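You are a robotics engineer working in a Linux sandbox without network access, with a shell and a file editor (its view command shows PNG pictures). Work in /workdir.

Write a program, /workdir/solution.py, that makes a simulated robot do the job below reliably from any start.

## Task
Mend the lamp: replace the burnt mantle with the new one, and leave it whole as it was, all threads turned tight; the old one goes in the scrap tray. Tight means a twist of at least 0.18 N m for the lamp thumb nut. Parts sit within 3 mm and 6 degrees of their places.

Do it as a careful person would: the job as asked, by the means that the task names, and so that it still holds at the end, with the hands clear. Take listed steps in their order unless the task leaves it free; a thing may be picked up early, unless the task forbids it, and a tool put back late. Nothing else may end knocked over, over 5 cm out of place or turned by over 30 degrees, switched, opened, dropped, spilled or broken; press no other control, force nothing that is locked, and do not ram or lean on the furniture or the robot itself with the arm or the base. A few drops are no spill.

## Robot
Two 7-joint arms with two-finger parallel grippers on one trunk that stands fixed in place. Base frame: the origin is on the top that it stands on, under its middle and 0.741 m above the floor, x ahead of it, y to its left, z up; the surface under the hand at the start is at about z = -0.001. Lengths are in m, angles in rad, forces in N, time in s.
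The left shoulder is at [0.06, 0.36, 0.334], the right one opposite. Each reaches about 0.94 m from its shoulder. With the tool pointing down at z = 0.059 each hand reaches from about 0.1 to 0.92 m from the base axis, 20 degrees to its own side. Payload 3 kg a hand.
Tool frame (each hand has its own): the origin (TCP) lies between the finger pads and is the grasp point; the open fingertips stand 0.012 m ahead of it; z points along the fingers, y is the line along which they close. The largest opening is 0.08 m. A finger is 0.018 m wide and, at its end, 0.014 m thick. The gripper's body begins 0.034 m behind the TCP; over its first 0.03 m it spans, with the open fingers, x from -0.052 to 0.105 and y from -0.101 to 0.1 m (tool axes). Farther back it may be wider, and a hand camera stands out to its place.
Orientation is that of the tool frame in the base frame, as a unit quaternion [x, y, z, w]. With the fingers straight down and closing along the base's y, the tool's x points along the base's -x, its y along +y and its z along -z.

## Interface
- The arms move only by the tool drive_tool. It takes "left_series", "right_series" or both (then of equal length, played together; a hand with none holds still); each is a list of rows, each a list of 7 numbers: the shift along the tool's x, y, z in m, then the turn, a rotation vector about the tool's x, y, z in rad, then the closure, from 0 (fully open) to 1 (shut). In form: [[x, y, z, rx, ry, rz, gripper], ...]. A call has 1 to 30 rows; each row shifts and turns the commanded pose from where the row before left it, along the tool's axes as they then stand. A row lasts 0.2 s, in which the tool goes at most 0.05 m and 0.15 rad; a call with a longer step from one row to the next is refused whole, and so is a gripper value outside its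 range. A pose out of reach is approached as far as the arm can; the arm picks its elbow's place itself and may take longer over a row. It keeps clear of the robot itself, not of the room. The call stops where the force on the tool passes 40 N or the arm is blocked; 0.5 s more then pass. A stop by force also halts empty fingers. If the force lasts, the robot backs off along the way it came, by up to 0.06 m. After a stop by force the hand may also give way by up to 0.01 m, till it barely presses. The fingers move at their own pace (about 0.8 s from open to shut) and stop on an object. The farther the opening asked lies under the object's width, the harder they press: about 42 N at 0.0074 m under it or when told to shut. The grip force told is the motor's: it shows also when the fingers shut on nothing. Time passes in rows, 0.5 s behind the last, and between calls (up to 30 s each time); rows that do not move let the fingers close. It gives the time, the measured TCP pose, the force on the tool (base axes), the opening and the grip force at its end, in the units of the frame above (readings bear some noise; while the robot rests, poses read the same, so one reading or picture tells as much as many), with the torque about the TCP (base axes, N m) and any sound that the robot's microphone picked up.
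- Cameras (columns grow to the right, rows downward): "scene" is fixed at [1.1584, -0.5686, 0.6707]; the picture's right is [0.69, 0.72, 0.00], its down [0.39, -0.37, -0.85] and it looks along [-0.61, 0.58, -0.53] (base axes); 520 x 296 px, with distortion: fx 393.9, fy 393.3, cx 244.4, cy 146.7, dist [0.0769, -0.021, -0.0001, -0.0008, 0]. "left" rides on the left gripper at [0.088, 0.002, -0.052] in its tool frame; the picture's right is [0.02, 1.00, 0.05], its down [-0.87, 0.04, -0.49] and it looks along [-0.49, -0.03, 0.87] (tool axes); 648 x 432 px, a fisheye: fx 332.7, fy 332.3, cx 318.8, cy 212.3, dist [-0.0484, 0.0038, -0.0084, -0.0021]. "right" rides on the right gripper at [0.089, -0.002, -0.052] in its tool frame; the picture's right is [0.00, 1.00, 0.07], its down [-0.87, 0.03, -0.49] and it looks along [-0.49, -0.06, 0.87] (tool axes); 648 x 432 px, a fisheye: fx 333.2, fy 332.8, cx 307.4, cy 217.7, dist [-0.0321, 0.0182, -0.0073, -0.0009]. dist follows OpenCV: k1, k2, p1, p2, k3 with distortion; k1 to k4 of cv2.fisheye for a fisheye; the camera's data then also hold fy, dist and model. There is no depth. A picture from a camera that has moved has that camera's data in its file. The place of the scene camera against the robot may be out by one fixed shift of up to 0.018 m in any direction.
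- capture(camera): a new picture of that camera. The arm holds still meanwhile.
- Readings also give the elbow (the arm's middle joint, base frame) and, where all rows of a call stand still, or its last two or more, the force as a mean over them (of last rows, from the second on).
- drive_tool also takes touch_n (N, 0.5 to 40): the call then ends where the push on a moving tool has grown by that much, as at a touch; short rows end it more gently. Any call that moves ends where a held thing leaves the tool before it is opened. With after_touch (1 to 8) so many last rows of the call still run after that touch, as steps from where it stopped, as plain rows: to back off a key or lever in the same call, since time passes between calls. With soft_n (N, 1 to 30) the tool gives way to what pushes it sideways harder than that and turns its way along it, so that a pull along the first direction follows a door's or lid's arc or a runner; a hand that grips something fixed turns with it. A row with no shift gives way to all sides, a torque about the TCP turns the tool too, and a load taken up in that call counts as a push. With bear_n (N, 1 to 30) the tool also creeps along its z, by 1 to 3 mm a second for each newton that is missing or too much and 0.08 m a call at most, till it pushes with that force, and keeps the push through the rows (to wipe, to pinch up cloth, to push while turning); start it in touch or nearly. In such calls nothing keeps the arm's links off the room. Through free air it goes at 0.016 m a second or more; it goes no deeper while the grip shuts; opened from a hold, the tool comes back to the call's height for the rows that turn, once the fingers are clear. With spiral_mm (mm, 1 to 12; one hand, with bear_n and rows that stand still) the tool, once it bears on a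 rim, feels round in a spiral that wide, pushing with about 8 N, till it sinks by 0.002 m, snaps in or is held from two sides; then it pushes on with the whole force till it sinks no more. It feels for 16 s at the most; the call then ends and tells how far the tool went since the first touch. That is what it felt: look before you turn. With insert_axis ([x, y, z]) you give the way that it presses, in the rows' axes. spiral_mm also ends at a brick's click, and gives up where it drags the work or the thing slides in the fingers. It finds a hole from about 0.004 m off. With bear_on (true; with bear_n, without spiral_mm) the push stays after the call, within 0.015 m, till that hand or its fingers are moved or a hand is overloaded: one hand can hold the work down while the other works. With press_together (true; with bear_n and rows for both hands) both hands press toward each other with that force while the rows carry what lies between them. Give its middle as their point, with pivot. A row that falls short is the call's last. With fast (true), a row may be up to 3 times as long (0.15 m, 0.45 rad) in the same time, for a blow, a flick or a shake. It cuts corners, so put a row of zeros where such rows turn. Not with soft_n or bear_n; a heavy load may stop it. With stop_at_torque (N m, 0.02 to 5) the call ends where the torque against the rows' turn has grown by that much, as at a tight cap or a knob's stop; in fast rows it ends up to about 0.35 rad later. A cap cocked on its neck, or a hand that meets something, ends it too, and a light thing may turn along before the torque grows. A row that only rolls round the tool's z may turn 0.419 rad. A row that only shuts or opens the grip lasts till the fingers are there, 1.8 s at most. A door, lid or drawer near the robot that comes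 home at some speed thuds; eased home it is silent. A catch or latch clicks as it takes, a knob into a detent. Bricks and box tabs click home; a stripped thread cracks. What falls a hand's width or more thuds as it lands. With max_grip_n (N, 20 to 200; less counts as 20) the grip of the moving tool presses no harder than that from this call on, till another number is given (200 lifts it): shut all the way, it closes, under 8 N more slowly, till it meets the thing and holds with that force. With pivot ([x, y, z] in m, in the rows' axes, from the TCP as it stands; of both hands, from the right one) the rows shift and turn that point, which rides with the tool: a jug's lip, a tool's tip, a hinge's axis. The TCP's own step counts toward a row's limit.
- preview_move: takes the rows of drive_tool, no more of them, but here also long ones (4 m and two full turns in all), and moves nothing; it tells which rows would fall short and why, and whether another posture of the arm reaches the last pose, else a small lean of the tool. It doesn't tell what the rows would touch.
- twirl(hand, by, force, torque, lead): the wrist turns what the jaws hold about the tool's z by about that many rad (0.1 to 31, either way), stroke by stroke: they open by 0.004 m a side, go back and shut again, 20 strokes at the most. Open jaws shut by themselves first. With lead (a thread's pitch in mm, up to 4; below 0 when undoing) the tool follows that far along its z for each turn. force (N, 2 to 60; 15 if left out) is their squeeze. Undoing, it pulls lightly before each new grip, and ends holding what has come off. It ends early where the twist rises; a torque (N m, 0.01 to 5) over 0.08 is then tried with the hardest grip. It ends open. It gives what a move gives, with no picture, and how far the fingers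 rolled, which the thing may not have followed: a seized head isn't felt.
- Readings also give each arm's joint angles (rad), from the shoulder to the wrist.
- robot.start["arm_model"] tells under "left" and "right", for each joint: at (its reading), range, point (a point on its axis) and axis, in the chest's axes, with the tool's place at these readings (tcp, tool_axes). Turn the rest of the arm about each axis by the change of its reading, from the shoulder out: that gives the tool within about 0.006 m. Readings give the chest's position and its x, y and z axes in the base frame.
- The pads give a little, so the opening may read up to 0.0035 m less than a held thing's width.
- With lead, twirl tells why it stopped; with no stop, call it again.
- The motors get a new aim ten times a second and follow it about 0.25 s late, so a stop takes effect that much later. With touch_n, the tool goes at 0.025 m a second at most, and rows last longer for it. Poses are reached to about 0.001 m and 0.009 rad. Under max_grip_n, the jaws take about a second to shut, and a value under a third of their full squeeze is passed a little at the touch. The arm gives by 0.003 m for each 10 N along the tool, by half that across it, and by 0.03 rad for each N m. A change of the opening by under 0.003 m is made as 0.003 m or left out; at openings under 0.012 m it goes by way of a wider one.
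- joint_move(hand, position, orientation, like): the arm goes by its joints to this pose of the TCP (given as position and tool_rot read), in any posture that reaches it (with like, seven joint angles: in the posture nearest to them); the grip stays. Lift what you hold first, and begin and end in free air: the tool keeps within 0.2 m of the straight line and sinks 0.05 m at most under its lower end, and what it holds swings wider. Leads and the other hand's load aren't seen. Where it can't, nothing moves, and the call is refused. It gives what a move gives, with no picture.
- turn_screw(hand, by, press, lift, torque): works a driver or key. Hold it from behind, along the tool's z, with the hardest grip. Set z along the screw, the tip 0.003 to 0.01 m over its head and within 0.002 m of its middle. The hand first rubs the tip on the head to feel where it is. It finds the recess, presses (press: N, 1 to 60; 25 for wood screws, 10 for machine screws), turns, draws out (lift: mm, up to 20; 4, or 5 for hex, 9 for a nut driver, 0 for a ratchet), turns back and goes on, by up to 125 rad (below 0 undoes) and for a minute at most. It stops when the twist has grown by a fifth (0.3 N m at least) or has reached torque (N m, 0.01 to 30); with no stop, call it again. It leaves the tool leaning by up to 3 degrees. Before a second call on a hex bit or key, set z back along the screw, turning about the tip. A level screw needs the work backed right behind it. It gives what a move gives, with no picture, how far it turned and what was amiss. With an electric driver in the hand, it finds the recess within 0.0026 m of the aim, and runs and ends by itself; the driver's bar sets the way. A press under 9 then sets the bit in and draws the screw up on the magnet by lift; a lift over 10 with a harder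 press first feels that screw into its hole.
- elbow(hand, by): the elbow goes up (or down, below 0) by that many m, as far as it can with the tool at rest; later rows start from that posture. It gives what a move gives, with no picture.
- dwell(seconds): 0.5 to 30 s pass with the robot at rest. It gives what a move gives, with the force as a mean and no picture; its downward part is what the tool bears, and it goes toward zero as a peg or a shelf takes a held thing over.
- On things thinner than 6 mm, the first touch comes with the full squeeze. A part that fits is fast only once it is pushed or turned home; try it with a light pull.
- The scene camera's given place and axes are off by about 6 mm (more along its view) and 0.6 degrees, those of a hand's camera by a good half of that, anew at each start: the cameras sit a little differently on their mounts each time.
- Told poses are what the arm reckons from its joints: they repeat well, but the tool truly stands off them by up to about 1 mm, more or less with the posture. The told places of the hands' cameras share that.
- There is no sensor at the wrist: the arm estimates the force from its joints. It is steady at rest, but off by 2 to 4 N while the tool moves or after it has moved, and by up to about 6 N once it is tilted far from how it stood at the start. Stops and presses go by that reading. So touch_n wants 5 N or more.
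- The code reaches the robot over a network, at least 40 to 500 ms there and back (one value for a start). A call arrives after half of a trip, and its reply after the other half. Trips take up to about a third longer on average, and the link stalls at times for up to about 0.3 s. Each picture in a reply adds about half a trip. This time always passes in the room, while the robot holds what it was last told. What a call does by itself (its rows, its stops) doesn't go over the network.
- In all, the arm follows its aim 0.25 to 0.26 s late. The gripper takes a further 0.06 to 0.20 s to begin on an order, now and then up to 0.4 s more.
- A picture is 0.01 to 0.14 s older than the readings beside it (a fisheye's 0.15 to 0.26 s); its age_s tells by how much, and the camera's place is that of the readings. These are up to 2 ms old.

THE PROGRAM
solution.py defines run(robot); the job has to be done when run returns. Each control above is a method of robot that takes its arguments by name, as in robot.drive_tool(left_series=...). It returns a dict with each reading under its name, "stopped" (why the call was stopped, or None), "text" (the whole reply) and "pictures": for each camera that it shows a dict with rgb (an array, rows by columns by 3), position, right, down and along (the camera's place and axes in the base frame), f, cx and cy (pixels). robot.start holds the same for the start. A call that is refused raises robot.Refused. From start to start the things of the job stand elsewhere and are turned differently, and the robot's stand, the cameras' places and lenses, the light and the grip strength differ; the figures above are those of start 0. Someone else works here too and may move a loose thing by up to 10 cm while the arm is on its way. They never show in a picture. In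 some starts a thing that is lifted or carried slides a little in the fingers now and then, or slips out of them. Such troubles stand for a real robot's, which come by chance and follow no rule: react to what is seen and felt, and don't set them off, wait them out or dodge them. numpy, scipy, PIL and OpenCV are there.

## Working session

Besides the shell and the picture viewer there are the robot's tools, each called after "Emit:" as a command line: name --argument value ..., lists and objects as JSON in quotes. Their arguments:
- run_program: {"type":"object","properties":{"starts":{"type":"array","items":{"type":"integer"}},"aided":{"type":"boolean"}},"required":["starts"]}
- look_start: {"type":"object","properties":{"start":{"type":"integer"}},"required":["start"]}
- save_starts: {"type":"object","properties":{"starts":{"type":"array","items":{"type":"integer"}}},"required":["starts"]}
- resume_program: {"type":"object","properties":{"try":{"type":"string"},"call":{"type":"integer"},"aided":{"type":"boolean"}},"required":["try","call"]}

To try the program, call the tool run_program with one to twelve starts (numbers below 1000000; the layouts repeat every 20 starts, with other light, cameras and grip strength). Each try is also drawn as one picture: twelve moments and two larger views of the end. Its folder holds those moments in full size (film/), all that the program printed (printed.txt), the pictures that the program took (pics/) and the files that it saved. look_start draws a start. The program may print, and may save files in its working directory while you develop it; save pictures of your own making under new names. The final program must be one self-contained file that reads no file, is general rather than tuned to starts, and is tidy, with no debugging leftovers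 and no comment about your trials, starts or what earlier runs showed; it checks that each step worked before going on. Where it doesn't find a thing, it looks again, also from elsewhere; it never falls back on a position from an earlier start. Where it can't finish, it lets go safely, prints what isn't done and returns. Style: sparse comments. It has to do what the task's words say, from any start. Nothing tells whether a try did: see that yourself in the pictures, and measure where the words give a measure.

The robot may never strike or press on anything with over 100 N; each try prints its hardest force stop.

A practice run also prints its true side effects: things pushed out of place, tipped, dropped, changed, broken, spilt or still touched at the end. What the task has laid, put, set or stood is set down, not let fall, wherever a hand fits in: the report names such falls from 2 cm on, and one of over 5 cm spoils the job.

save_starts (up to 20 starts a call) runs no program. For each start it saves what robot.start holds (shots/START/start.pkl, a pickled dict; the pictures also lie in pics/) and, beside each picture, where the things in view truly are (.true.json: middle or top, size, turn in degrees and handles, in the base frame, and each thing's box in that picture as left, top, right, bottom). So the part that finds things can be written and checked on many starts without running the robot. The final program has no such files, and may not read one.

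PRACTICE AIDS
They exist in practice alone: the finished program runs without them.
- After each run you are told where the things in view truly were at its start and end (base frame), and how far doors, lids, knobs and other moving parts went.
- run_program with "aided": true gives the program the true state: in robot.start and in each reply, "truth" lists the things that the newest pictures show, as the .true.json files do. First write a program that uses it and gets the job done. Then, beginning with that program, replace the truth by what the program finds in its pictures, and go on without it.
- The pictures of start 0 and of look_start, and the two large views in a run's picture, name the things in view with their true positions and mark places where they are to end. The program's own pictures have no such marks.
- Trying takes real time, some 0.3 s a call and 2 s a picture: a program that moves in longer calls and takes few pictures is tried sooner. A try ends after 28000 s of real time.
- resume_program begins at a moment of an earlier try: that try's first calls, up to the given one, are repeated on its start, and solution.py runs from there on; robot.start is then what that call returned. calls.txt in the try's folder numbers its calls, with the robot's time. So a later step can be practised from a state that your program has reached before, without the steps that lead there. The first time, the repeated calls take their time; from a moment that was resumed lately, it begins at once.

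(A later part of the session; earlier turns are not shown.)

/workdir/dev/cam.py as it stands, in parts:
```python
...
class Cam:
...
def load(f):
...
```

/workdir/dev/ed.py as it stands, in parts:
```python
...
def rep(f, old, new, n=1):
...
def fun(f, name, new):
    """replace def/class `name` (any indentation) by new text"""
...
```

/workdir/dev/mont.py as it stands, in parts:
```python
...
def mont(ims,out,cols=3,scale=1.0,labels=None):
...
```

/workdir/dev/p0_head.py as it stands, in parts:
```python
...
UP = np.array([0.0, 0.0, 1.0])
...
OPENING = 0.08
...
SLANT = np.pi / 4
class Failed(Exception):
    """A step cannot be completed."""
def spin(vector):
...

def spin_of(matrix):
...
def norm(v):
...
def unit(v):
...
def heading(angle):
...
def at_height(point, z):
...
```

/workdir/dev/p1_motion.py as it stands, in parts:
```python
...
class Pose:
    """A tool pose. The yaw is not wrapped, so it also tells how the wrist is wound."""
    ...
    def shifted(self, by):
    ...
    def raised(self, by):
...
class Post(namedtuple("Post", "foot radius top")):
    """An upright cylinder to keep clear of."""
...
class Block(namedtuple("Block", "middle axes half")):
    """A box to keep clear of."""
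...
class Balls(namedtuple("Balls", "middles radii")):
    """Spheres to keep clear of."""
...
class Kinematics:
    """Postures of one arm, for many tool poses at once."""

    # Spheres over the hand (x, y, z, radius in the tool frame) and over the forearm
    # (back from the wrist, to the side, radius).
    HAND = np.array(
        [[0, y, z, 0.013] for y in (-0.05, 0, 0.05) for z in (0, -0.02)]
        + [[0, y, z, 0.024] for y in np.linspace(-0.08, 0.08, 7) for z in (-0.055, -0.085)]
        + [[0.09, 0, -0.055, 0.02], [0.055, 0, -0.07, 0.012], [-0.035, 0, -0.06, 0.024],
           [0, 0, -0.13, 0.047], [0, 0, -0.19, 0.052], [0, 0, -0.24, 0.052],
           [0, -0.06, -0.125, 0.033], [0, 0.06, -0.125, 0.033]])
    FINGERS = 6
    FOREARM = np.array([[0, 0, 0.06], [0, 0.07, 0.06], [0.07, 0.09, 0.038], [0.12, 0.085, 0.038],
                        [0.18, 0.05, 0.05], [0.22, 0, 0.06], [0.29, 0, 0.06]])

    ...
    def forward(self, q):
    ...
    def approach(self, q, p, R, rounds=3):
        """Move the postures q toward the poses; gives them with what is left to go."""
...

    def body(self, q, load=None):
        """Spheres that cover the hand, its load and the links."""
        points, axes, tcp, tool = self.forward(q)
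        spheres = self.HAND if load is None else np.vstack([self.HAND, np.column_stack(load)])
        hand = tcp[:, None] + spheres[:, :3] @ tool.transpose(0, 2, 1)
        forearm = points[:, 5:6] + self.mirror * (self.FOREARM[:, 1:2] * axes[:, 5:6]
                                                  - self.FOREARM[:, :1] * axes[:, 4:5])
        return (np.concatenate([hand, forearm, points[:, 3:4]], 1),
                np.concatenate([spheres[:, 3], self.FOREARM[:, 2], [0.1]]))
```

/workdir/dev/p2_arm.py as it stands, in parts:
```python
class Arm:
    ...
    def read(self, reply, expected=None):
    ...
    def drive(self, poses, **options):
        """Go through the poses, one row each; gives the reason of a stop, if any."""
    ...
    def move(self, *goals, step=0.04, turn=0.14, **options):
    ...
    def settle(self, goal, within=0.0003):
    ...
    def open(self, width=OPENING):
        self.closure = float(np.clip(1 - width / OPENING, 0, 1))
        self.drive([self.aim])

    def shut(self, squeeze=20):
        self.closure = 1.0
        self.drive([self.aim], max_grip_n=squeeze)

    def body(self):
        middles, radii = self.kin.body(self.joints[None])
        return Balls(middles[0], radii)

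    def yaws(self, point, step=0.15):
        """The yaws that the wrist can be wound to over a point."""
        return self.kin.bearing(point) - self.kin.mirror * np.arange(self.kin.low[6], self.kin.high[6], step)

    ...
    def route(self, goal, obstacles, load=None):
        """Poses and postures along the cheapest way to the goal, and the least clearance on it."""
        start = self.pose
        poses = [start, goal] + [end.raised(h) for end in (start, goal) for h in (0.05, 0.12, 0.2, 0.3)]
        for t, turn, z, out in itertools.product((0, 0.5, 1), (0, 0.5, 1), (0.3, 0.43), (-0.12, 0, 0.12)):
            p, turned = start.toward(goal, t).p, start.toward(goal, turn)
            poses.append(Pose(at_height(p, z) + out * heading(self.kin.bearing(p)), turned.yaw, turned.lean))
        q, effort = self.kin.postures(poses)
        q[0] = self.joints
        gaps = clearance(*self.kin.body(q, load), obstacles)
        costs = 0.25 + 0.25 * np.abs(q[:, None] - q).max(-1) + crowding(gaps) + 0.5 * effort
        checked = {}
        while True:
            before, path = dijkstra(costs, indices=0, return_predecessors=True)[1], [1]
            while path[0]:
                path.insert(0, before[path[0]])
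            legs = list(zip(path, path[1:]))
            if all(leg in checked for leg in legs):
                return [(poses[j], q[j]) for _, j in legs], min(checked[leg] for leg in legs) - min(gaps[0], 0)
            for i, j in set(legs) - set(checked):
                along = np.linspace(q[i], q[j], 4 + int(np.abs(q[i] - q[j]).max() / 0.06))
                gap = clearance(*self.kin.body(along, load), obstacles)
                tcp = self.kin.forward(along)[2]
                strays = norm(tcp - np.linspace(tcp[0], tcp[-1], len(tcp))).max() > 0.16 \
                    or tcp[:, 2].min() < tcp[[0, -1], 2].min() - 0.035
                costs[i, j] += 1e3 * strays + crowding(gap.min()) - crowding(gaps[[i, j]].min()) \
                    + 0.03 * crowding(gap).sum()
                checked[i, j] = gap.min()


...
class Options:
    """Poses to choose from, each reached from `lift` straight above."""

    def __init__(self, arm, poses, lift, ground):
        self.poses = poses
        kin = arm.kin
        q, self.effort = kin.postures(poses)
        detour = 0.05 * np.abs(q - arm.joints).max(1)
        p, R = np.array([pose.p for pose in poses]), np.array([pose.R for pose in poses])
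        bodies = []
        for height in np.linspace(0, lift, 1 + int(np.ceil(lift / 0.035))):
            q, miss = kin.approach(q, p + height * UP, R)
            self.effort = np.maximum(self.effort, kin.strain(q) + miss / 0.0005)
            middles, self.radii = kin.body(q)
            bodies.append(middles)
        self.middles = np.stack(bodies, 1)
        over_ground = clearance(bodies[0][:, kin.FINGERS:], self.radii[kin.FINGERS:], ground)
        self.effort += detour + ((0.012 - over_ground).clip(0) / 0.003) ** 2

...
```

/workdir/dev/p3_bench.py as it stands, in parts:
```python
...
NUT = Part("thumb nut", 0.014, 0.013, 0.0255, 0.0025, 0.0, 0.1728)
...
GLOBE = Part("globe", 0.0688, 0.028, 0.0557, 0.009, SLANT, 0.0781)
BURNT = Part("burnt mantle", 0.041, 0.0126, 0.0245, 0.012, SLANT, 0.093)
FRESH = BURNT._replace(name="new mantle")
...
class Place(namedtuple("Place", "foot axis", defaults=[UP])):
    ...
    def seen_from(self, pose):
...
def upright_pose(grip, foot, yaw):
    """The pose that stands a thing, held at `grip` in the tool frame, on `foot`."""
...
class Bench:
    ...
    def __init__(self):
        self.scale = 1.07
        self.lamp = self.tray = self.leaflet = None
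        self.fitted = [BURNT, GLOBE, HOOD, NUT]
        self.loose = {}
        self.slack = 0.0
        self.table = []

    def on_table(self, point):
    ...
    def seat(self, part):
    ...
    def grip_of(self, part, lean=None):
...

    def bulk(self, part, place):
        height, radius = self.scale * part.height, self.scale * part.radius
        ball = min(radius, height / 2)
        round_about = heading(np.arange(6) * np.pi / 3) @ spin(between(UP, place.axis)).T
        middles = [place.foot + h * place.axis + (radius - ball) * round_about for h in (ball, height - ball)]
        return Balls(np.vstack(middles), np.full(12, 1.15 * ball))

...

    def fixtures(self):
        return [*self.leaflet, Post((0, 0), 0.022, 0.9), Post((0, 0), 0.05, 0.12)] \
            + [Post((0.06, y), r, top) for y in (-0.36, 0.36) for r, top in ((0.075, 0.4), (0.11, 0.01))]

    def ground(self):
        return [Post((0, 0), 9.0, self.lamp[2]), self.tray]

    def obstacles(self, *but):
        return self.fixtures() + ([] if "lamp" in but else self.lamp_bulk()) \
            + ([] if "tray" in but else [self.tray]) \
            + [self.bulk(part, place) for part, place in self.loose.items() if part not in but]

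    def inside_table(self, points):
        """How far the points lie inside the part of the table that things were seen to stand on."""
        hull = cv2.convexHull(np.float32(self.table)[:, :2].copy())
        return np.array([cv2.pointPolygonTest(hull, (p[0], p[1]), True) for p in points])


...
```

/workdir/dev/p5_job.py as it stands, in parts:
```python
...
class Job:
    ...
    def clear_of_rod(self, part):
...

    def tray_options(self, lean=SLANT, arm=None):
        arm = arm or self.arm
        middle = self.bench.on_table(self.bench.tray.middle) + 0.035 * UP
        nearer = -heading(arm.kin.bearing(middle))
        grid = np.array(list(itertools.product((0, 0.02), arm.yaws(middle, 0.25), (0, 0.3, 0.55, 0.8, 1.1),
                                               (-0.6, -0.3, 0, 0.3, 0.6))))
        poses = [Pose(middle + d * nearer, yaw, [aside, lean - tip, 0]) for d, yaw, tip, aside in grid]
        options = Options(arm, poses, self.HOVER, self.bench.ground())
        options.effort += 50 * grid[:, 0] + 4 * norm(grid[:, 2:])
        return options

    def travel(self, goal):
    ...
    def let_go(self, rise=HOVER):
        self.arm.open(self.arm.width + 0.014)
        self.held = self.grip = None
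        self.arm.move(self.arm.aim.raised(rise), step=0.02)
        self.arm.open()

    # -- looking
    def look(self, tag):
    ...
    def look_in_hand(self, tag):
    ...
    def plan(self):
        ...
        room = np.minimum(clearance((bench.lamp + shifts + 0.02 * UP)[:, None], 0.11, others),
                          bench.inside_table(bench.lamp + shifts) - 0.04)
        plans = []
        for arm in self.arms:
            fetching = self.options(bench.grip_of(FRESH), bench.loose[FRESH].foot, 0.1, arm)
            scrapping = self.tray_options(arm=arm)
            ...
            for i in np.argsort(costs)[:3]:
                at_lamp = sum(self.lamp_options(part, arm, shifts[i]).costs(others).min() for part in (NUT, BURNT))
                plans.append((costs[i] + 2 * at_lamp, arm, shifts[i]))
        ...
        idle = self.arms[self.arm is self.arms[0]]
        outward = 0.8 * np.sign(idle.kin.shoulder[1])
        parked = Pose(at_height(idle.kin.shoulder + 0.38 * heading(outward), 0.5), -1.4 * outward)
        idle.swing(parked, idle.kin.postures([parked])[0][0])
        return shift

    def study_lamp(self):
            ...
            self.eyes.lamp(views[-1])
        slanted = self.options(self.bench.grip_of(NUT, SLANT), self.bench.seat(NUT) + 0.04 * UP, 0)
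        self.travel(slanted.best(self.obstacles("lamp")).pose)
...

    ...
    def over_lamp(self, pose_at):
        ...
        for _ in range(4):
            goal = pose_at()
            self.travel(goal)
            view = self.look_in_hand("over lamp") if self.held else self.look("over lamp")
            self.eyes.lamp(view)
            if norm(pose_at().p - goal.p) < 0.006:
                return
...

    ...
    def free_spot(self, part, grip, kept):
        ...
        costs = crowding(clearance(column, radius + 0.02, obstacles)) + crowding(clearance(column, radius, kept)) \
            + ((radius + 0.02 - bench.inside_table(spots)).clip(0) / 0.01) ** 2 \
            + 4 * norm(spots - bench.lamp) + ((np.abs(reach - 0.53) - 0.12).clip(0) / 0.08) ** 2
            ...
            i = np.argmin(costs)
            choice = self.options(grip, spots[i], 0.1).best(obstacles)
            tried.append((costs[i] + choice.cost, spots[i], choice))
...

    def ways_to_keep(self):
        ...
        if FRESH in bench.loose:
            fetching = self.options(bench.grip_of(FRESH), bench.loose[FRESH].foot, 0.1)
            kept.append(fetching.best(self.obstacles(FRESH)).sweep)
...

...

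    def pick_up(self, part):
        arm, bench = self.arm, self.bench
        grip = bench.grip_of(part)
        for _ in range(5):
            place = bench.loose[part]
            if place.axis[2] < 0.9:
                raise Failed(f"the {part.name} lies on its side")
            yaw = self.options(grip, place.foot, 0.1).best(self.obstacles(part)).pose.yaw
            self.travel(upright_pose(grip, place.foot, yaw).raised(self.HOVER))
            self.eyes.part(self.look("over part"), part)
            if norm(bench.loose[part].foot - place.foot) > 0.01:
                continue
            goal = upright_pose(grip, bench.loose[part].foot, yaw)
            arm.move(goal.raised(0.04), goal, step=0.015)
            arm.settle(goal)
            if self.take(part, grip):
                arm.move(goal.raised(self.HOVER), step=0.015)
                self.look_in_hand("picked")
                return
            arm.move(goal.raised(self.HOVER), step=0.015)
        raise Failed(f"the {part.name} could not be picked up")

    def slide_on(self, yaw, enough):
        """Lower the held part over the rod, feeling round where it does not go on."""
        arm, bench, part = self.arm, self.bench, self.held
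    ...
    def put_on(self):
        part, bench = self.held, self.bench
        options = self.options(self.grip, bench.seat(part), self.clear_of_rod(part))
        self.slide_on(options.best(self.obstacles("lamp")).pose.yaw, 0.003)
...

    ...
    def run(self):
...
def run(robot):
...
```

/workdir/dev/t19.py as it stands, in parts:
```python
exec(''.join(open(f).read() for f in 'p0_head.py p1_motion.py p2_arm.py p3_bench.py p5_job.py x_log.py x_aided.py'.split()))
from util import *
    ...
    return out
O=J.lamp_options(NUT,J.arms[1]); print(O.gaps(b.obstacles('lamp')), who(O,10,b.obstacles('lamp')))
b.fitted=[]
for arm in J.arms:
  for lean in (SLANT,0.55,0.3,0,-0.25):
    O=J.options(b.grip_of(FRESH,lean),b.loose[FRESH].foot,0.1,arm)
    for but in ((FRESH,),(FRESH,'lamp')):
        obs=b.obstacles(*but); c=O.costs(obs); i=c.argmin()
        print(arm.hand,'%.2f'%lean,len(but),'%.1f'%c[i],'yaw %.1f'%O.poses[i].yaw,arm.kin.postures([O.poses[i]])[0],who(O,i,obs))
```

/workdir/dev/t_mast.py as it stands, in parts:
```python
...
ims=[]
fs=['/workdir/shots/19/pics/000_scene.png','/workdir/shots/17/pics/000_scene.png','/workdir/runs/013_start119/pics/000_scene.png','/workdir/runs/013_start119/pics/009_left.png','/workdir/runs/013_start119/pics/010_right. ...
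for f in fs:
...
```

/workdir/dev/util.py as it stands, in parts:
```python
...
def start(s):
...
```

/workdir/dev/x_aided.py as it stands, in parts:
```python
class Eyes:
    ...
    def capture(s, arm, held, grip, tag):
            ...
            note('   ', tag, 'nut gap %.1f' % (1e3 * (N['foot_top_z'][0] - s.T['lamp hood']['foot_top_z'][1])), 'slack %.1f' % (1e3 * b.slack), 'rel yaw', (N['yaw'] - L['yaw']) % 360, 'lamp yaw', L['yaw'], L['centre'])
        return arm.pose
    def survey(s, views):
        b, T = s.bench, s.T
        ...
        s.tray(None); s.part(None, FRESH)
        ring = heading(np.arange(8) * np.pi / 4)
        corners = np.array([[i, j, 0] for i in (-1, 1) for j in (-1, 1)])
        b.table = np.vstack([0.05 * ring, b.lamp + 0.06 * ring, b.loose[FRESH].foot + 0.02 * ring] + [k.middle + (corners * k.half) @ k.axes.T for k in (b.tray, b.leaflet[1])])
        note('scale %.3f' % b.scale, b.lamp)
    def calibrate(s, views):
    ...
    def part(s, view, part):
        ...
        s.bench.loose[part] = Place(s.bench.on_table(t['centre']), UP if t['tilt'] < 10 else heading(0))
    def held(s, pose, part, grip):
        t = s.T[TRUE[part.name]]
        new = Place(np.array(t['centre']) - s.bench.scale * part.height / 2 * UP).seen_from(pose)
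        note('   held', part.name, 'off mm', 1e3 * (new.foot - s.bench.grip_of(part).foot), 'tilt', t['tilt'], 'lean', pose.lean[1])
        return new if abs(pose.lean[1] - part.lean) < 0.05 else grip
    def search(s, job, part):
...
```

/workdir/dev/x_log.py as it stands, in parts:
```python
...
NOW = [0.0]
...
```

View /workdir/v/a.png

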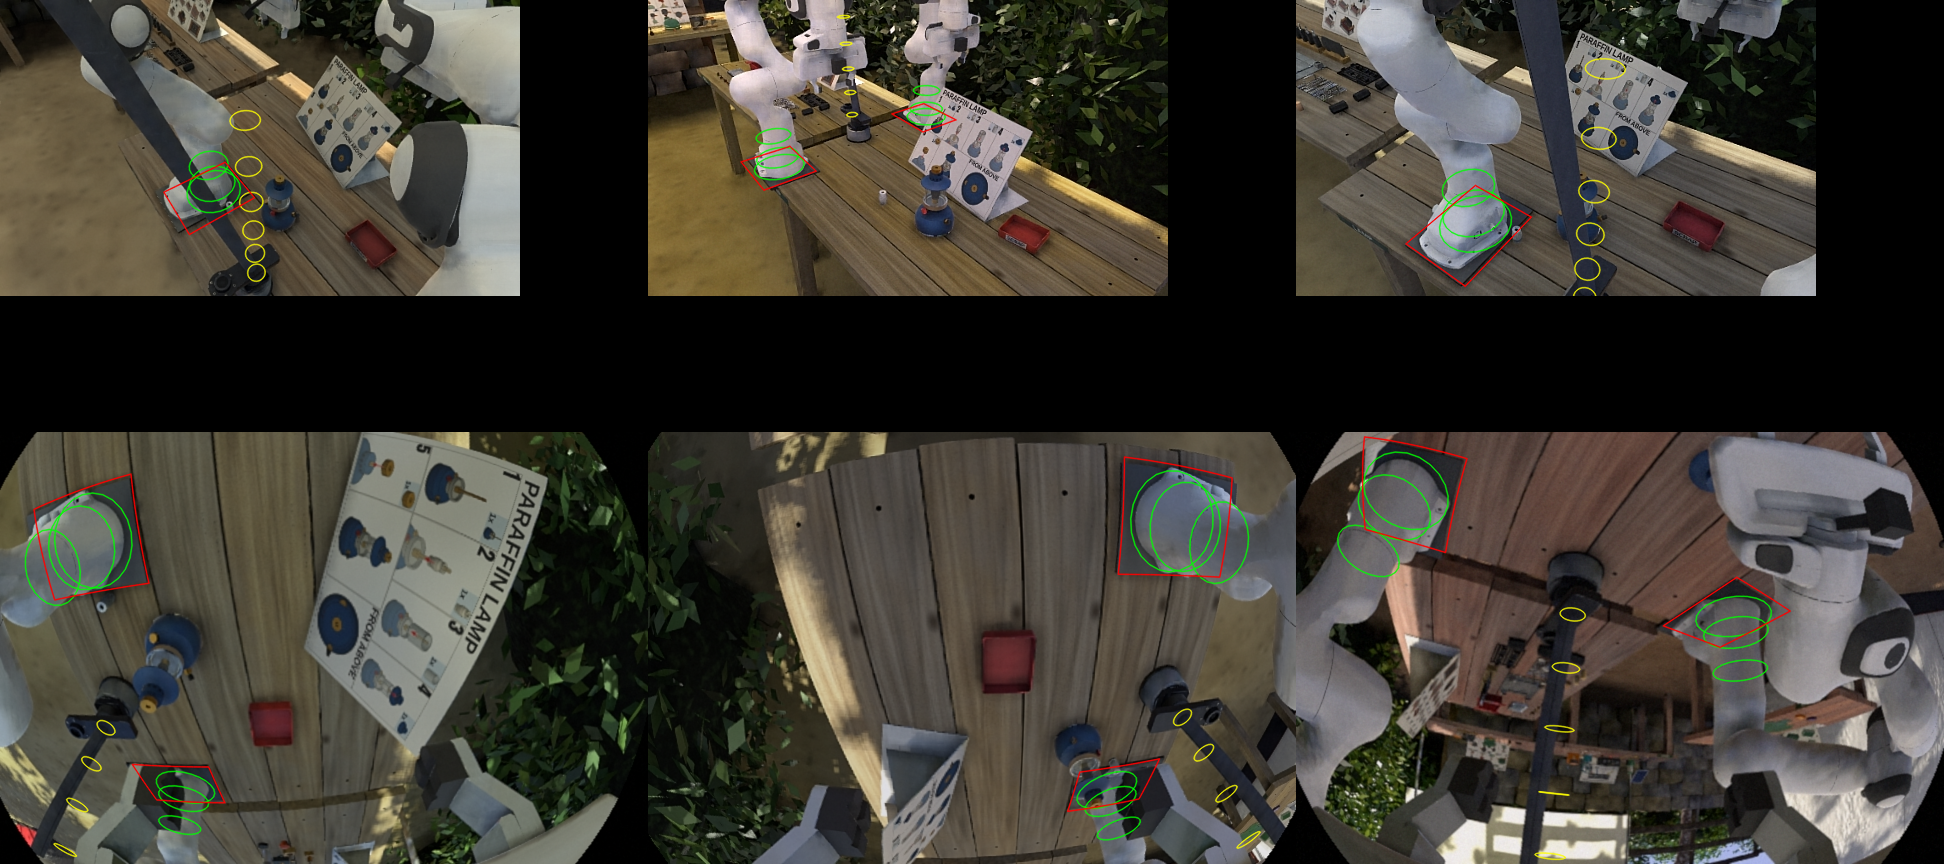

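```bash
cd /workdir/dev && python3 - <<'E'
from cam import *
for f,pts in (('/workdir/shots/19/pics/000_scene.png',((70,5),(240,245))),('/workdir/runs/013_start119/pics/000_scene.png',((240,5),(287,255)))):
    c=Cam(load(f))
    for u in pts:
        d=c.R@np.r_[(np.array(u)-c.c)/c.f,1]; print(c.p-d*c.p[1]/d[1])
from ed import *
fun('p3_bench.py','fixtures','''
    def fixtures(self):
        mast = spin([0, -0.25, 0])
        found = [*self.leaflet, Post((0, 0), 0.05, 0.11),
                 Block(0.1 * UP + 0.4 * mast[:, 2], mast, np.array([0.018, 0.018, 0.4]))]
        for y in (-0.36, 0.36):
            found += [Post((0.06, y), 0.06, 0.4), Post((0.04, y), 0.088, 0.06), Post((-0.01, y), 0.09, 0.06),
                      Block(np.array([0.04, y, -0.02]), np.eye(3), np.array([0.12, 0.1, 0.02]))]
        return found
''')
f='p1_motion.py'
rep(f,"[[0, y, z, 0.013] for y in (-0.05, 0, 0.05) for z in (0, -0.02)]","[[0, y, z, 0.012] for y in (-0.007, 0, 0.007) for z in (0, -0.02)]")
rep(f,"def body(self, q, load=None):","def body(self, q, opening, load=None):")
rep(f,'''        spheres = self.HAND if load is None else np.vstack([self.HAND, np.column_stack(load)])
''','''        spheres = self.HAND.copy() if load is None else np.vstack([self.HAND, np.column_stack(load)])
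        spheres[:self.FINGERS, 1] += np.sign(spheres[:self.FINGERS, 1]) * opening / 2
''')
f='p2_arm.py'
fun(f,'body','''
    def body(self):
        middles, radii = self.kin.body(self.joints[None], self.width)
        points, axes = (found[0] for found in self.kin.forward(self.joints[None])[:2])
        upper_arm = [points[1] + 0.065 * axes[1], points[1] - 0.065 * axes[1], (points[1] + points[3]) / 2]
        return Balls(np.vstack([middles[0], upper_arm]), np.append(radii, [0.07] * 3))
''')
rep(f,"self.kin.body(q, load)","self.kin.body(q, self.width, load)")
rep(f,"self.kin.body(along, load)","self.kin.body(along, self.width, load)")
rep(f,"poses, lift, ground):","poses, lift, opening, ground):")
rep(f,"kin.body(q)","kin.body(q, opening)")
f='p5_job.py'
fun(f,'options','''
    def options(self, part, foot, lift=0.1, grip=None, arm=None):
        arm, grip = arm or self.arm, grip or self.bench.grip_of(part)
        return Options(arm, [upright_pose(grip, foot, yaw) for yaw in arm.yaws(foot)], lift,
                       self.bench.opening(part), self.bench.ground())
''')
fun(f,'lamp_options','''
    def lamp_options(self, part, shift=0.0, **how):
        return self.options(part, self.bench.seat(part) + shift, self.clear_of_rod(part), **how)
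''')
rep(f,"Options(arm, poses, self.HOVER, self.bench.ground())","Options(arm, poses, self.HOVER, self.bench.opening(BURNT), self.bench.ground())")
rep(f,"self.options(bench.grip_of(FRESH), bench.loose[FRESH].foot, 0.1, arm)","self.options(FRESH, bench.loose[FRESH].foot, arm=arm)")
rep(f,"self.options(bench.grip_of(FRESH), bench.loose[FRESH].foot, 0.1)","self.options(FRESH, bench.loose[FRESH].foot)")
rep(f,"self.lamp_options(part, arm, shifts[i])","self.lamp_options(part, shifts[i], arm=arm)")
rep(f,"self.options(self.bench.grip_of(NUT, SLANT), self.bench.seat(NUT) + 0.04 * UP, 0)","self.options(GLOBE, self.bench.seat(NUT), 0)")
rep(f,"self.options(grip, spots[i], 0.1)","self.options(part, spots[i], grip=grip)")
rep(f,"self.options(grip, place.foot, 0.1)","self.options(part, place.foot)")
rep(f,"self.options(self.grip, bench.seat(part), self.clear_of_rod(part))","self.lamp_options(part, grip=self.grip)")
rep(f,'''            self.travel(upright_pose(grip, place.foot, yaw).raised(self.HOVER))
''','''            arm.open(bench.opening(part))
            self.travel(upright_pose(grip, place.foot, yaw).raised(self.HOVER))
''')
rep(f,'''        self.arm.move(self.arm.aim.raised(rise), step=0.02)
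        self.arm.open()
''','''        self.arm.move(self.arm.aim.raised(rise), step=0.02)
''')
rep(f,'''            goal = pose_at()
            self.travel(goal)
''','''            goal = pose_at()
            self.travel(goal)
            if not self.held:
                self.arm.open()
''')
rep('p2_arm.py','''        self.closure = float(np.clip(1 - width / OPENING, 0, 1))
        self.drive([self.aim])
''','''        closure = float(np.clip(1 - width / OPENING, 0, 1))
        if closure != self.closure or abs(self.width - width) > 0.003:
            self.closure = closure
            self.drive([self.aim])
''')
rep('p3_bench.py','''    def bulk(''','''    def opening(self, part):
        return min(OPENING, self.scale * part.width + 0.025)

    def bulk(''')
rep('t19.py',"J.lamp_options(NUT,J.arms[1])","J.lamp_options(NUT,arm=J.arms[1])")
rep('t19.py',"J.options(b.grip_of(FRESH,lean),b.loose[FRESH].foot,0.1,arm)","J.options(FRESH,b.loose[FRESH].foot,0.1,b.grip_of(FRESH,lean),arm)")
rep('t19.py',"obs=b.obstacles(*but);","J.arm=arm; obs=J.obstacles(*but);")
rep('t19.py',"(SLANT,0.55,0.3,0,-0.25)","(1.0,SLANT,0.55,0.3,0)")
E
python3 t19.py | grep -v ^left
```

```text
[-0.15711883  0.          0.79994106]
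[-0.03436624  0.          0.26958015]
[-0.11975111  0.          0.70991374]
[-0.01685186  0.          0.25935326]
   0.0 #0 scale 1.007 [ 0.18  0.14 -0.01]
[0.09 0.09 0.09 0.09 0.09 0.09 0.09 0.09 0.09 0.09 0.09 0.09 0.09 0.09 0.09 0.09 0.09 0.09 0.09 0.09 0.09 0.09 0.09 0.09 0.09 0.09 0.09 0.09 0.09 0.09 0.09 0.09 0.09 0.09 0.09 0.09 0.09 0.09 0.09] []
right 1.00 1 41.5 yaw 4.0 [[ 1.85  0.68 -0.18  2.08 -2.04  0.69 -0.35]] ['2:s25:0.020', '3:s33:0.002', '9:s0:0.001', '10:s6:-0.008', '11:s0:0.012', '12:s18:-0.002', '13:s18:0.023']
right 1.00 2 15.3 yaw -0.5 [[1.28 0.73 0.09 1.98 1.51 0.89 0.52]] ['8:s4:0.024', '9:s4:0.003', '11:s4:0.012', '13:s29:0.019']
right 0.79 1 62.8 yaw 4.0 [[ 1.89  0.68 -0.3   2.03 -1.86  0.39 -0.52]] ['8:s20:0.025', '9:s0:0.001', '10:s6:-0.014', '11:s0:0.013', '12:s18:-0.003', '13:s18:0.019', '16:s20:0.024']
right 0.79 2 62.8 yaw 4.0 [[ 1.89  0.68 -0.3   2.03 -1.86  0.39 -0.52]] ['8:s20:0.025', '9:s0:0.001', '10:s6:-0.014', '11:s0:0.013', '13:s20:0.024']
right 0.55 1 24.7 yaw 5.2 [[ 0.98  0.79  0.44  2.21 -0.41 -0.22 -3.55]] ['2:s29:0.008', '3:s29:0.006', '8:s20:0.001', '9:s4:0.020', '11:s4:0.014', '12:s22:0.009', '14:s24:0.015']
right 0.55 2 24.7 yaw 5.2 [[ 0.98  0.79  0.44  2.21 -0.41 -0.22 -3.55]] ['2:s29:0.008', '3:s29:0.006', '8:s20:0.001', '9:s4:0.020', '11:s4:0.014']
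right 0.30 1 55.7 yaw 4.0 [[ 1.72  0.65 -0.18  2.11 -0.51  0.18 -1.93]] ['3:s31:-0.011', '8:s20:0.005', '9:s6:-0.006', '10:s6:-0.006', '11:s0:0.013', '12:s18:0.002', '13:s18:0.011', '16:s24:-0.012']
right 0.30 2 55.7 yaw 4.0 [[ 1.72  0.65 -0.18  2.11 -0.51  0.18 -1.93]] ['3:s31:-0.011', '8:s20:0.005', '9:s6:-0.006', '10:s6:-0.006', '11:s0:0.013', '13:s24:-0.012']
right 0.00 1 446.4 yaw -0.0 [[1.56 0.66 0.   1.99 0.   0.49 1.6 ]] ['8:s19:-0.043', '9:s5:-0.007', '10:s18:-0.004', '11:s4:0.013', '16:s25:-0.066']
right 0.00 2 446.4 yaw -0.0 [[1.56 0.66 0.   1.99 0.   0.49 1.6 ]] ['8:s19:-0.043', '9:s5:-0.007', '10:s18:-0.004', '11:s4:0.013', '13:s25:-0.066']
```

```bash
cd /workdir/dev && python3 - <<'E'
from ed import *
rep('p3_bench.py',"spin([0, -0.25, 0])","spin([0, -0.22, 0])")
rep('p3_bench.py',"Post((0.04, y), 0.088, 0.06)","Post((0.05, y), 0.08, 0.06)")
rep('p3_bench.py',"part.width + 0.025","part.width + 0.02")
E
cat > p4_view.py <<'E'

# ---------------------------------------------------------------- pictures

class View:
    """A picture with its camera."""

    def __init__(self, picture, tool=None, opening=OPENING):
        self.rgb = np.float32(picture["rgb"])
        self.tool, self.opening = tool, opening
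        self.focal = np.array([picture["f"], picture.get("fy", picture["f"])])
        self.centre = np.array([picture["cx"], picture["cy"]])
        self.fisheye = picture.get("model") == "fisheye"
        self.bend = [*list(picture.get("dist", []))[:4 if self.fisheye else 2][::-1], 1]
        axes = np.array([picture["right"], picture["down"], picture["along"]]).T
        self.told = np.array(picture["position"]), spin(spin_of(axes))
        self.p, self.R = self.told

    def correct(self, mount):
        """Apply a shift and a turn of the camera on its bracket."""
        self.p = self.told[0] + self.tool.R @ mount[:3]
        self.R = self.told[1] @ spin(mount[3:])

    def project(self, points):
        local = (points - self.p) @ self.R
        off = norm(local[..., :2]) + 1e-12
        angle = np.arctan2(off, local[..., 2])
        spread = angle.clip(max=1.3) if self.fisheye else np.tan(angle.clip(max=0.9))
        return local[..., :2] * (spread * np.polyval(self.bend, spread ** 2) / off)[..., None] * self.focal \
            + self.centre

    def rays(self, pixels):
        flat = (np.asarray(pixels) - self.centre) / self.focal
        spreads = np.linspace(0, 1.3, 200)
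        spread = np.interp(norm(flat), spreads * np.polyval(self.bend, spreads ** 2), spreads)
        angle = np.asarray(spread if self.fisheye else np.arctan(spread))[..., None]
        return np.concatenate([unit(flat) * np.sin(angle), np.cos(angle)], -1) @ self.R.T

    def shows(self, points):
        """Whether points fall in the picture and are not behind the fingers."""
        pixels = self.project(points)
        inside = ((pixels > 2) & (pixels < np.array(self.rgb.shape[1::-1]) - 3)).all(-1)
        if self.tool is None:
            return inside
        inside &= norm(pixels - self.centre) < 0.51 * self.rgb.shape[1]
        eye, ray = (self.p - self.tool.p) @ self.tool.R, (points - self.p) @ self.tool.R + 1e-12
        for side in (-1, 1):
            for box in (((-0.011, -0.001, -0.02), (0.011, 0.017, 0.014)),
                        ((-0.012, 0.0, -0.06), (0.012, 0.034, -0.01)),
                        ((-0.03, -0.05, -0.06), (0.03, 0.1, -0.033))):
                corners = (np.array(box) + [0, self.opening / 2, 0]) * [1, side, 1]
                a, b = (corners[0] - eye) / ray, (corners[1] - eye) / ray
                enter, leave = np.minimum(a, b).max(-1), np.maximum(a, b).min(-1)
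                inside &= (enter > leave) | (enter > 1) | (leave < 0)
        return inside

    def sample(self, image, pixels):
        flat = np.float32(pixels).reshape(-1, 2)
        padded = np.pad(flat, ((0, 1024 - len(flat) % 1024), (0, 0))).reshape(-1, 1024, 2)
        values = cv2.remap(image, padded, None, cv2.INTER_LINEAR, borderMode=cv2.BORDER_REPLICATE)
        return values.reshape(-1, *image.shape[2:])[:len(flat)].reshape(pixels.shape[:-1] + image.shape[2:])

    def at(self, image, points):
        return self.sample(image, self.project(points))


def blur(image, sigma):
    return cv2.GaussianBlur(np.float32(image), (0, 0), sigma)
E
cat > data.py <<'E'
import os,glob,json,pickle,types,sys,time
exec(''.join(open('/workdir/dev/'+f).read() for f in sorted(os.listdir('/workdir/dev')) if f[0]=='p' and f[1].isdigit()))
from util import poly,circ; from mont import mont; from cam import load
np.set_printoptions(precision=2,suppress=True,linewidth=200)
def note(*a): pass
def run_data(d):
    d='/workdir/runs/'+d if not d.startswith('/') else d
    L=pickle.load(open(d+'/log.pkl','rb')); S=pickle.load(open(d+'/start.pkl','rb'))
    fs=sorted([f for f in glob.glob(d+'/pics/*.png') if not os.path.basename(f).startswith('000')],key=lambda f:int(os.path.basename(f).split('_')[0]))
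    i=0
    for e in L:
        while not fs[i].endswith(e['hand']+'.png'): i+=1
        e['file']=fs[i]; i+=1
    return S,L
def view_of(e):
    return View(load(e['file']),Pose.of(e['p'],e['R'],e['yaw']),e['width'])
def start_views(S):
    return [View(S['pictures']['scene'])]+[View(S['pictures'][h],Pose.of(np.array(S[h+'_position']),Rotation.from_quat(S[h+'_tool_rot']).as_matrix(),0),0.08) for h in ('left','right')]
def bgr(v): return np.uint8(v.rgb[:,:,::-1]).copy()
E
cat > t_table.py <<'E'
from data import *
ims=[]
for d in sorted(glob.glob('/workdir/runs/013*')):
    S,L=run_data(d); V=[view_of(e) for e in L[:4]]; z0=L[-1]['all']['paraffin lamp']['foot_top_z'][0]
    x,y=np.meshgrid(np.arange(-0.1,1.1,0.003),np.arange(-0.7,0.7,0.003),indexing='ij'); P=np.stack([x,y,0*x+z0],-1)
    best=0*x; show=0; W=1e-6
    for pair in (V[0::2],V[1::2]):
        g=[];ok=True
        for v in pair:
            o=v.at(blur(v.rgb,0.7),P); l=np.log(o.sum(-1)+10); g.append(np.tanh((blur(l,1)-blur(l,3))/0.02)); m=v.shows(P); ok=ok&m
            w=m/norm(P-v.p)**8; show=show+o*w[...,None]; W=W+w
        n=blur(g[0]*g[1],7)/(blur(g[0]**2+g[1]**2,7)/2+0.01)
        best=np.maximum(best,n*ok)
    im=np.uint8(show/W[...,None])[:,:,::-1].copy(); im[best>0.55,1]=im[best>0.55,1]//2+110
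    ims.append(im)
mont(ims,'/workdir/v/a.png',4,0.9)
E
python3 t_table.py
```

```text
(no output)
```

View /workdir/v/a.png

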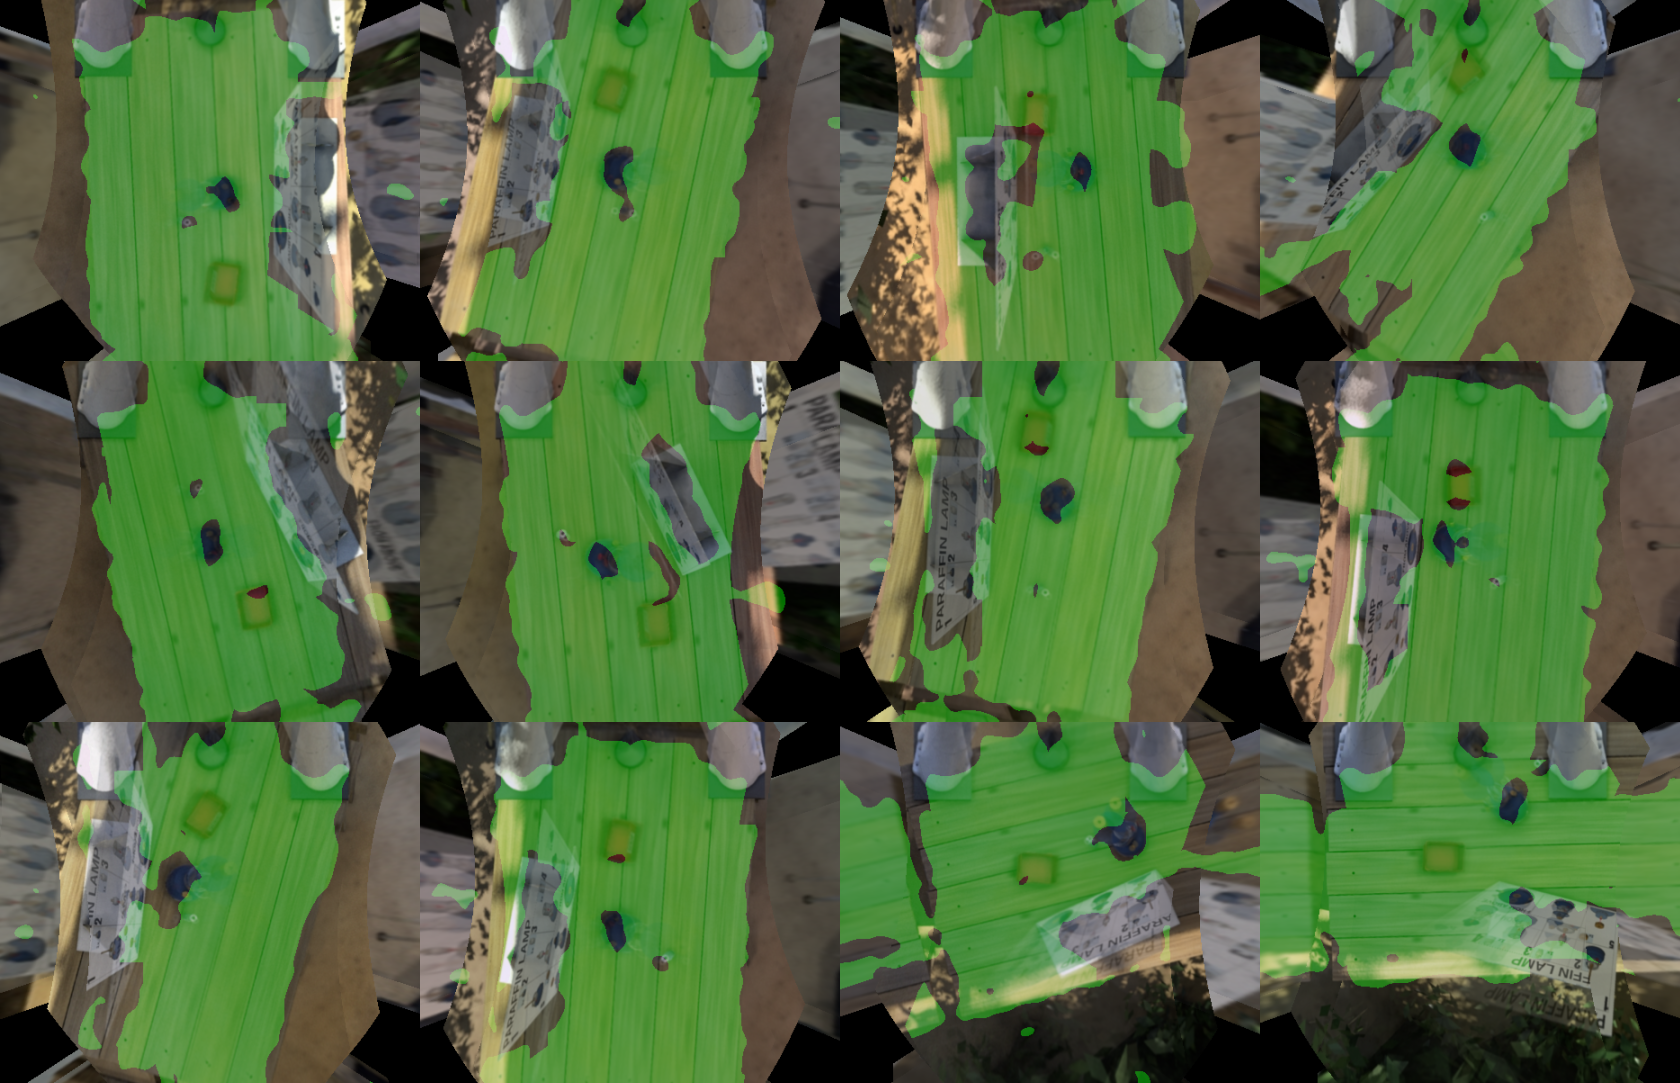

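```bash
cd /workdir/dev && cat >> p4_view.py <<'E'


class Table:
    """The table top: where two pictures from different places agree when laid on its plane."""

    CELL, CORNER = 0.003, np.array([-0.1, -0.7])

    def __init__(self, pairs, level):
        cells = np.moveaxis(np.indices((400, 467)), 0, -1) * self.CELL + self.CORNER
        points = np.dstack([cells, np.full(cells.shape[:2], level)])
        found = np.zeros(cells.shape[:2], bool)
        for pair in pairs:
            flat = [np.log(view.at(blur(view.rgb, 0.7), points).sum(-1) + 10) for view in pair]
            a, b = (np.tanh((blur(image, 1) - blur(image, 3)) / 0.02) for image in flat)
            agree = blur(a * b, 7) > 0.55 * (blur(a * a + b * b, 7) / 2 + 0.01)
            found |= agree & pair[0].shows(points) & pair[1].shows(points)
        self.depth = ndimage.distance_transform_edt(np.pad(ndimage.binary_fill_holes(found)[1:-1, 1:-1], 1))

    def inside(self, points):
        """How far the points lie inside the edge."""
        cells = (points[..., :2] - self.CORNER) / self.CELL
        return self.CELL * ndimage.map_coordinates(self.depth, np.moveaxis(cells, -1, 0), order=0) - 0.02
E
python3 - <<'E'
from ed import *
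fun('p3_bench.py','inside_table',None)
rep('p3_bench.py',"self.lamp = self.tray = self.leaflet = None","self.table = self.lamp = self.tray = self.leaflet = None")
rep('p3_bench.py',"        self.table = []\n","")
f='p5_job.py'
rep(f,"bench.inside_table(bench.lamp + shifts) - 0.04","bench.table.inside(bench.lamp + shifts) - 0.08")
rep(f,"radius + 0.02 - bench.inside_table(spots)).clip(0) / 0.01) ** 2","radius + 0.1 - bench.table.inside(spots)).clip(0) / 0.04) ** 4")
rep(f,'''        outward = 0.8 * np.sign(idle.kin.shoulder[1])
        parked = Pose(at_height(idle.kin.shoulder + 0.38 * heading(outward), 0.5), -1.4 * outward)
''','''        parked = idle.aim.raised(0.15)
''')
rep(f,"def options(self, part, foot, lift=0.1,","def options(self, part, foot, lift=HOVER,")
rep(f,"self.options(FRESH, bench.loose[FRESH].foot, arm=arm)","self.pick_options(FRESH, arm)")
rep(f,'''            fetching = self.options(FRESH, bench.loose[FRESH].foot)
            kept.append(fetching.best''','''            kept.append(self.pick_options(FRESH).best''')
rep(f,'''    def tray_options(''','''    def pick_options(self, part, arm=None):
        arm, bench = arm or self.arm, self.bench
        foot = bench.loose[part].foot
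        grid = np.array(list(itertools.product(arm.yaws(foot), (0, 0.3, SLANT - 0.2, SLANT, SLANT + 0.2))))
        options = Options(arm, [upright_pose(bench.grip_of(part, lean), foot, yaw) for yaw, lean in grid],
                          self.HOVER, bench.opening(part), bench.ground())
        options.effort += 15 * np.abs(grid[:, 1] - part.lean)
        return options

    def tray_options(''')
fun(f,'pick_up','''
    def pick_up(self, part):
        arm, bench = self.arm, self.bench
        for _ in range(5):
            place = bench.loose[part]
            if place.axis[2] < 0.9:
                raise Failed(f"the {part.name} lies on its side")
            goal = self.pick_options(part).best(self.obstacles(part)).pose
            arm.open(bench.opening(part))
            self.travel(goal.raised(self.HOVER))
            self.eyes.part(self.look("over part"), part)
            if norm(bench.loose[part].foot - place.foot) > 0.01:
                continue
            goal = goal.shifted(bench.loose[part].foot - place.foot)
            arm.move(goal.raised(0.04), goal, step=0.015)
            arm.settle(goal)
            self.look("at part")  # DEV
            if self.take(part, bench.loose[part].seen_from(goal)):
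                arm.move(goal.raised(self.HOVER), step=0.015)
                self.look_in_hand("picked")
                return
            arm.move(goal.raised(self.HOVER), step=0.015)
        raise Failed(f"the {part.name} could not be picked up")
''')
rep(f,'''            self.arm.open()
            return False''','''            self.arm.open(self.bench.opening(part))
            return False''')
f='x_aided.py'
s=open(f).read(); a=s.index("        ring = heading"); b=s.index("        note('scale")
s=s[:a]+"        b.table = Table((views[0::2], views[1::2]), b.lamp[2])\n"+s[b:]
s=s.replace("        return arm.pose\n","        return View(r['pictures'][arm.hand], arm.pose, arm.width)\n").replace("    def held(s, pose, part, grip):\n","    def held(s, view, part, grip):\n        pose = view.tool\n")
s=s.replace("(new.foot - s.bench.grip_of(part).foot)","(new.foot - grip.foot)").replace("return new if abs(pose.lean[1] - part.lean) < 0.05 else grip","return new if norm(new.axis - grip.axis) < 0.05 else grip")
open(f,'w').write(s)
E
cat > t_plan.py <<'E'
from data import *
exec(open('x_log.py').read().split('_run = run')[0]+open('x_aided.py').read())
np.set_printoptions(precision=2)
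os.chdir('/tmp')
class FArm(Arm):
    def set(s,pose,q): s.joints=q; s.pose=s.aim=pose
    def swing(s,pose,q): NOW[0]+=1.1+np.abs(q-s.joints).max()/0.7; s.set(pose,q)
    def drive(s,poses,**k):
        for p in poses[::3]+poses[-1:]: s.set(p,s.kin.approach(s.joints[None],p.p[None],p.R[None],2)[0][0])
    def open(s,width=OPENING): s.width=width
    def shut(s,squeeze=20): pass
class FEyes(Eyes):
    def capture(s,*a): return None
    def lamp(s,v): pass
    def held(s,v,p,g): return g
class FJob(Job):
    def take(s,part,grip,squeeze=20): s.arm.width=s.bench.scale*part.width; return Job.take(s,part,grip)
    def touch_down(s,goal,enough=1): s.arm.move(goal); return 0
    def comes_away(s): return True
    def survey(s): pass
Arm=FArm; Eyes=FEyes
OUT=[]
def note(*a):
    if a[0]=='travel': OUT.append('%.0f/%d'%(1e3*float(a[3].split()[1]),a[4]))
    if a[0]=='   spot' : OUT.append('%s%.0f'%(a[1][0],min(a[2])[0]))
for d in sys.argv[1:]:
    S,L=run_data(d); t0=time.time(); NOW[0]=0; OUT.clear()
    J=FJob(types.SimpleNamespace(start=S)); J.eyes.T=L[3]['all']; J.eyes.survey([view_of(e) for e in L[:4]]); J.eyes.part=lambda *a:None
    for a,e in zip(J.arms,L[2:4]): a.set(Pose.of(e['p'],e['R'],e['yaw']),e['q'])
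    pl=J.plan
    def plan(): r=pl(); OUT.append('%s %s'%(J.arm.hand,r[:2])); return r
    J.plan=plan
    try: J.run()
    except Failed as e: OUT.append('FAILED %s'%e)
    print(d.split('_')[-1],'t%.0f cpu%.0f'%(NOW[0],time.time()-t0),' '.join(OUT),flush=True)
E
export OMP_NUM_THREADS=1 OPENBLAS_NUM_THREADS=1; ls -d /workdir/runs/013* | xargs -P2 -n3 python3 t_plan.py
```

```text
Traceback (most recent call last):
  File "/workdir/dev/t_plan.py", line 28, in <module>
    J=FJob(types.SimpleNamespace(start=S)); J.eyes.T=L[3]['all']; J.eyes.survey([view_of(e) for e in L[:4]]); J.eyes.part=lambda *a:None
  File "<string>", line 565, in __init__
NameError: name 'Eyes' is not defined. Did you mean: 'types'?
Traceback (most recent call last):
  File "/workdir/dev/t_plan.py", line 28, in <module>
    J=FJob(types.SimpleNamespace(start=S)); J.eyes.T=L[3]['all']; J.eyes.survey([view_of(e) for e in L[:4]]); J.eyes.part=lambda *a:None
  File "<string>", line 565, in __init__
NameError: name 'Eyes' is not defined. Did you mean: 'types'?
Traceback (most recent call last):
  File "/workdir/dev/t_plan.py", line 28, in <module>
    J=FJob(types.SimpleNamespace(start=S)); J.eyes.T=L[3]['all']; J.eyes.survey([view_of(e) for e in L[:4]]); J.eyes.part=lambda *a:None
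  File "<string>", line 565, in __init__
NameError: name 'Eyes' is not defined. Did you mean: 'types'?
Traceback (most recent call last):
  File "/workdir/dev/t_plan.py", line 28, in <module>
    J=FJob(types.SimpleNamespace(start=S)); J.eyes.T=L[3]['all']; J.eyes.survey([view_of(e) for e in L[:4]]); J.eyes.part=lambda *a:None
  File "<string>", line 565, in __init__
NameError: name 'Eyes' is not defined. Did you mean: 'types'?
```

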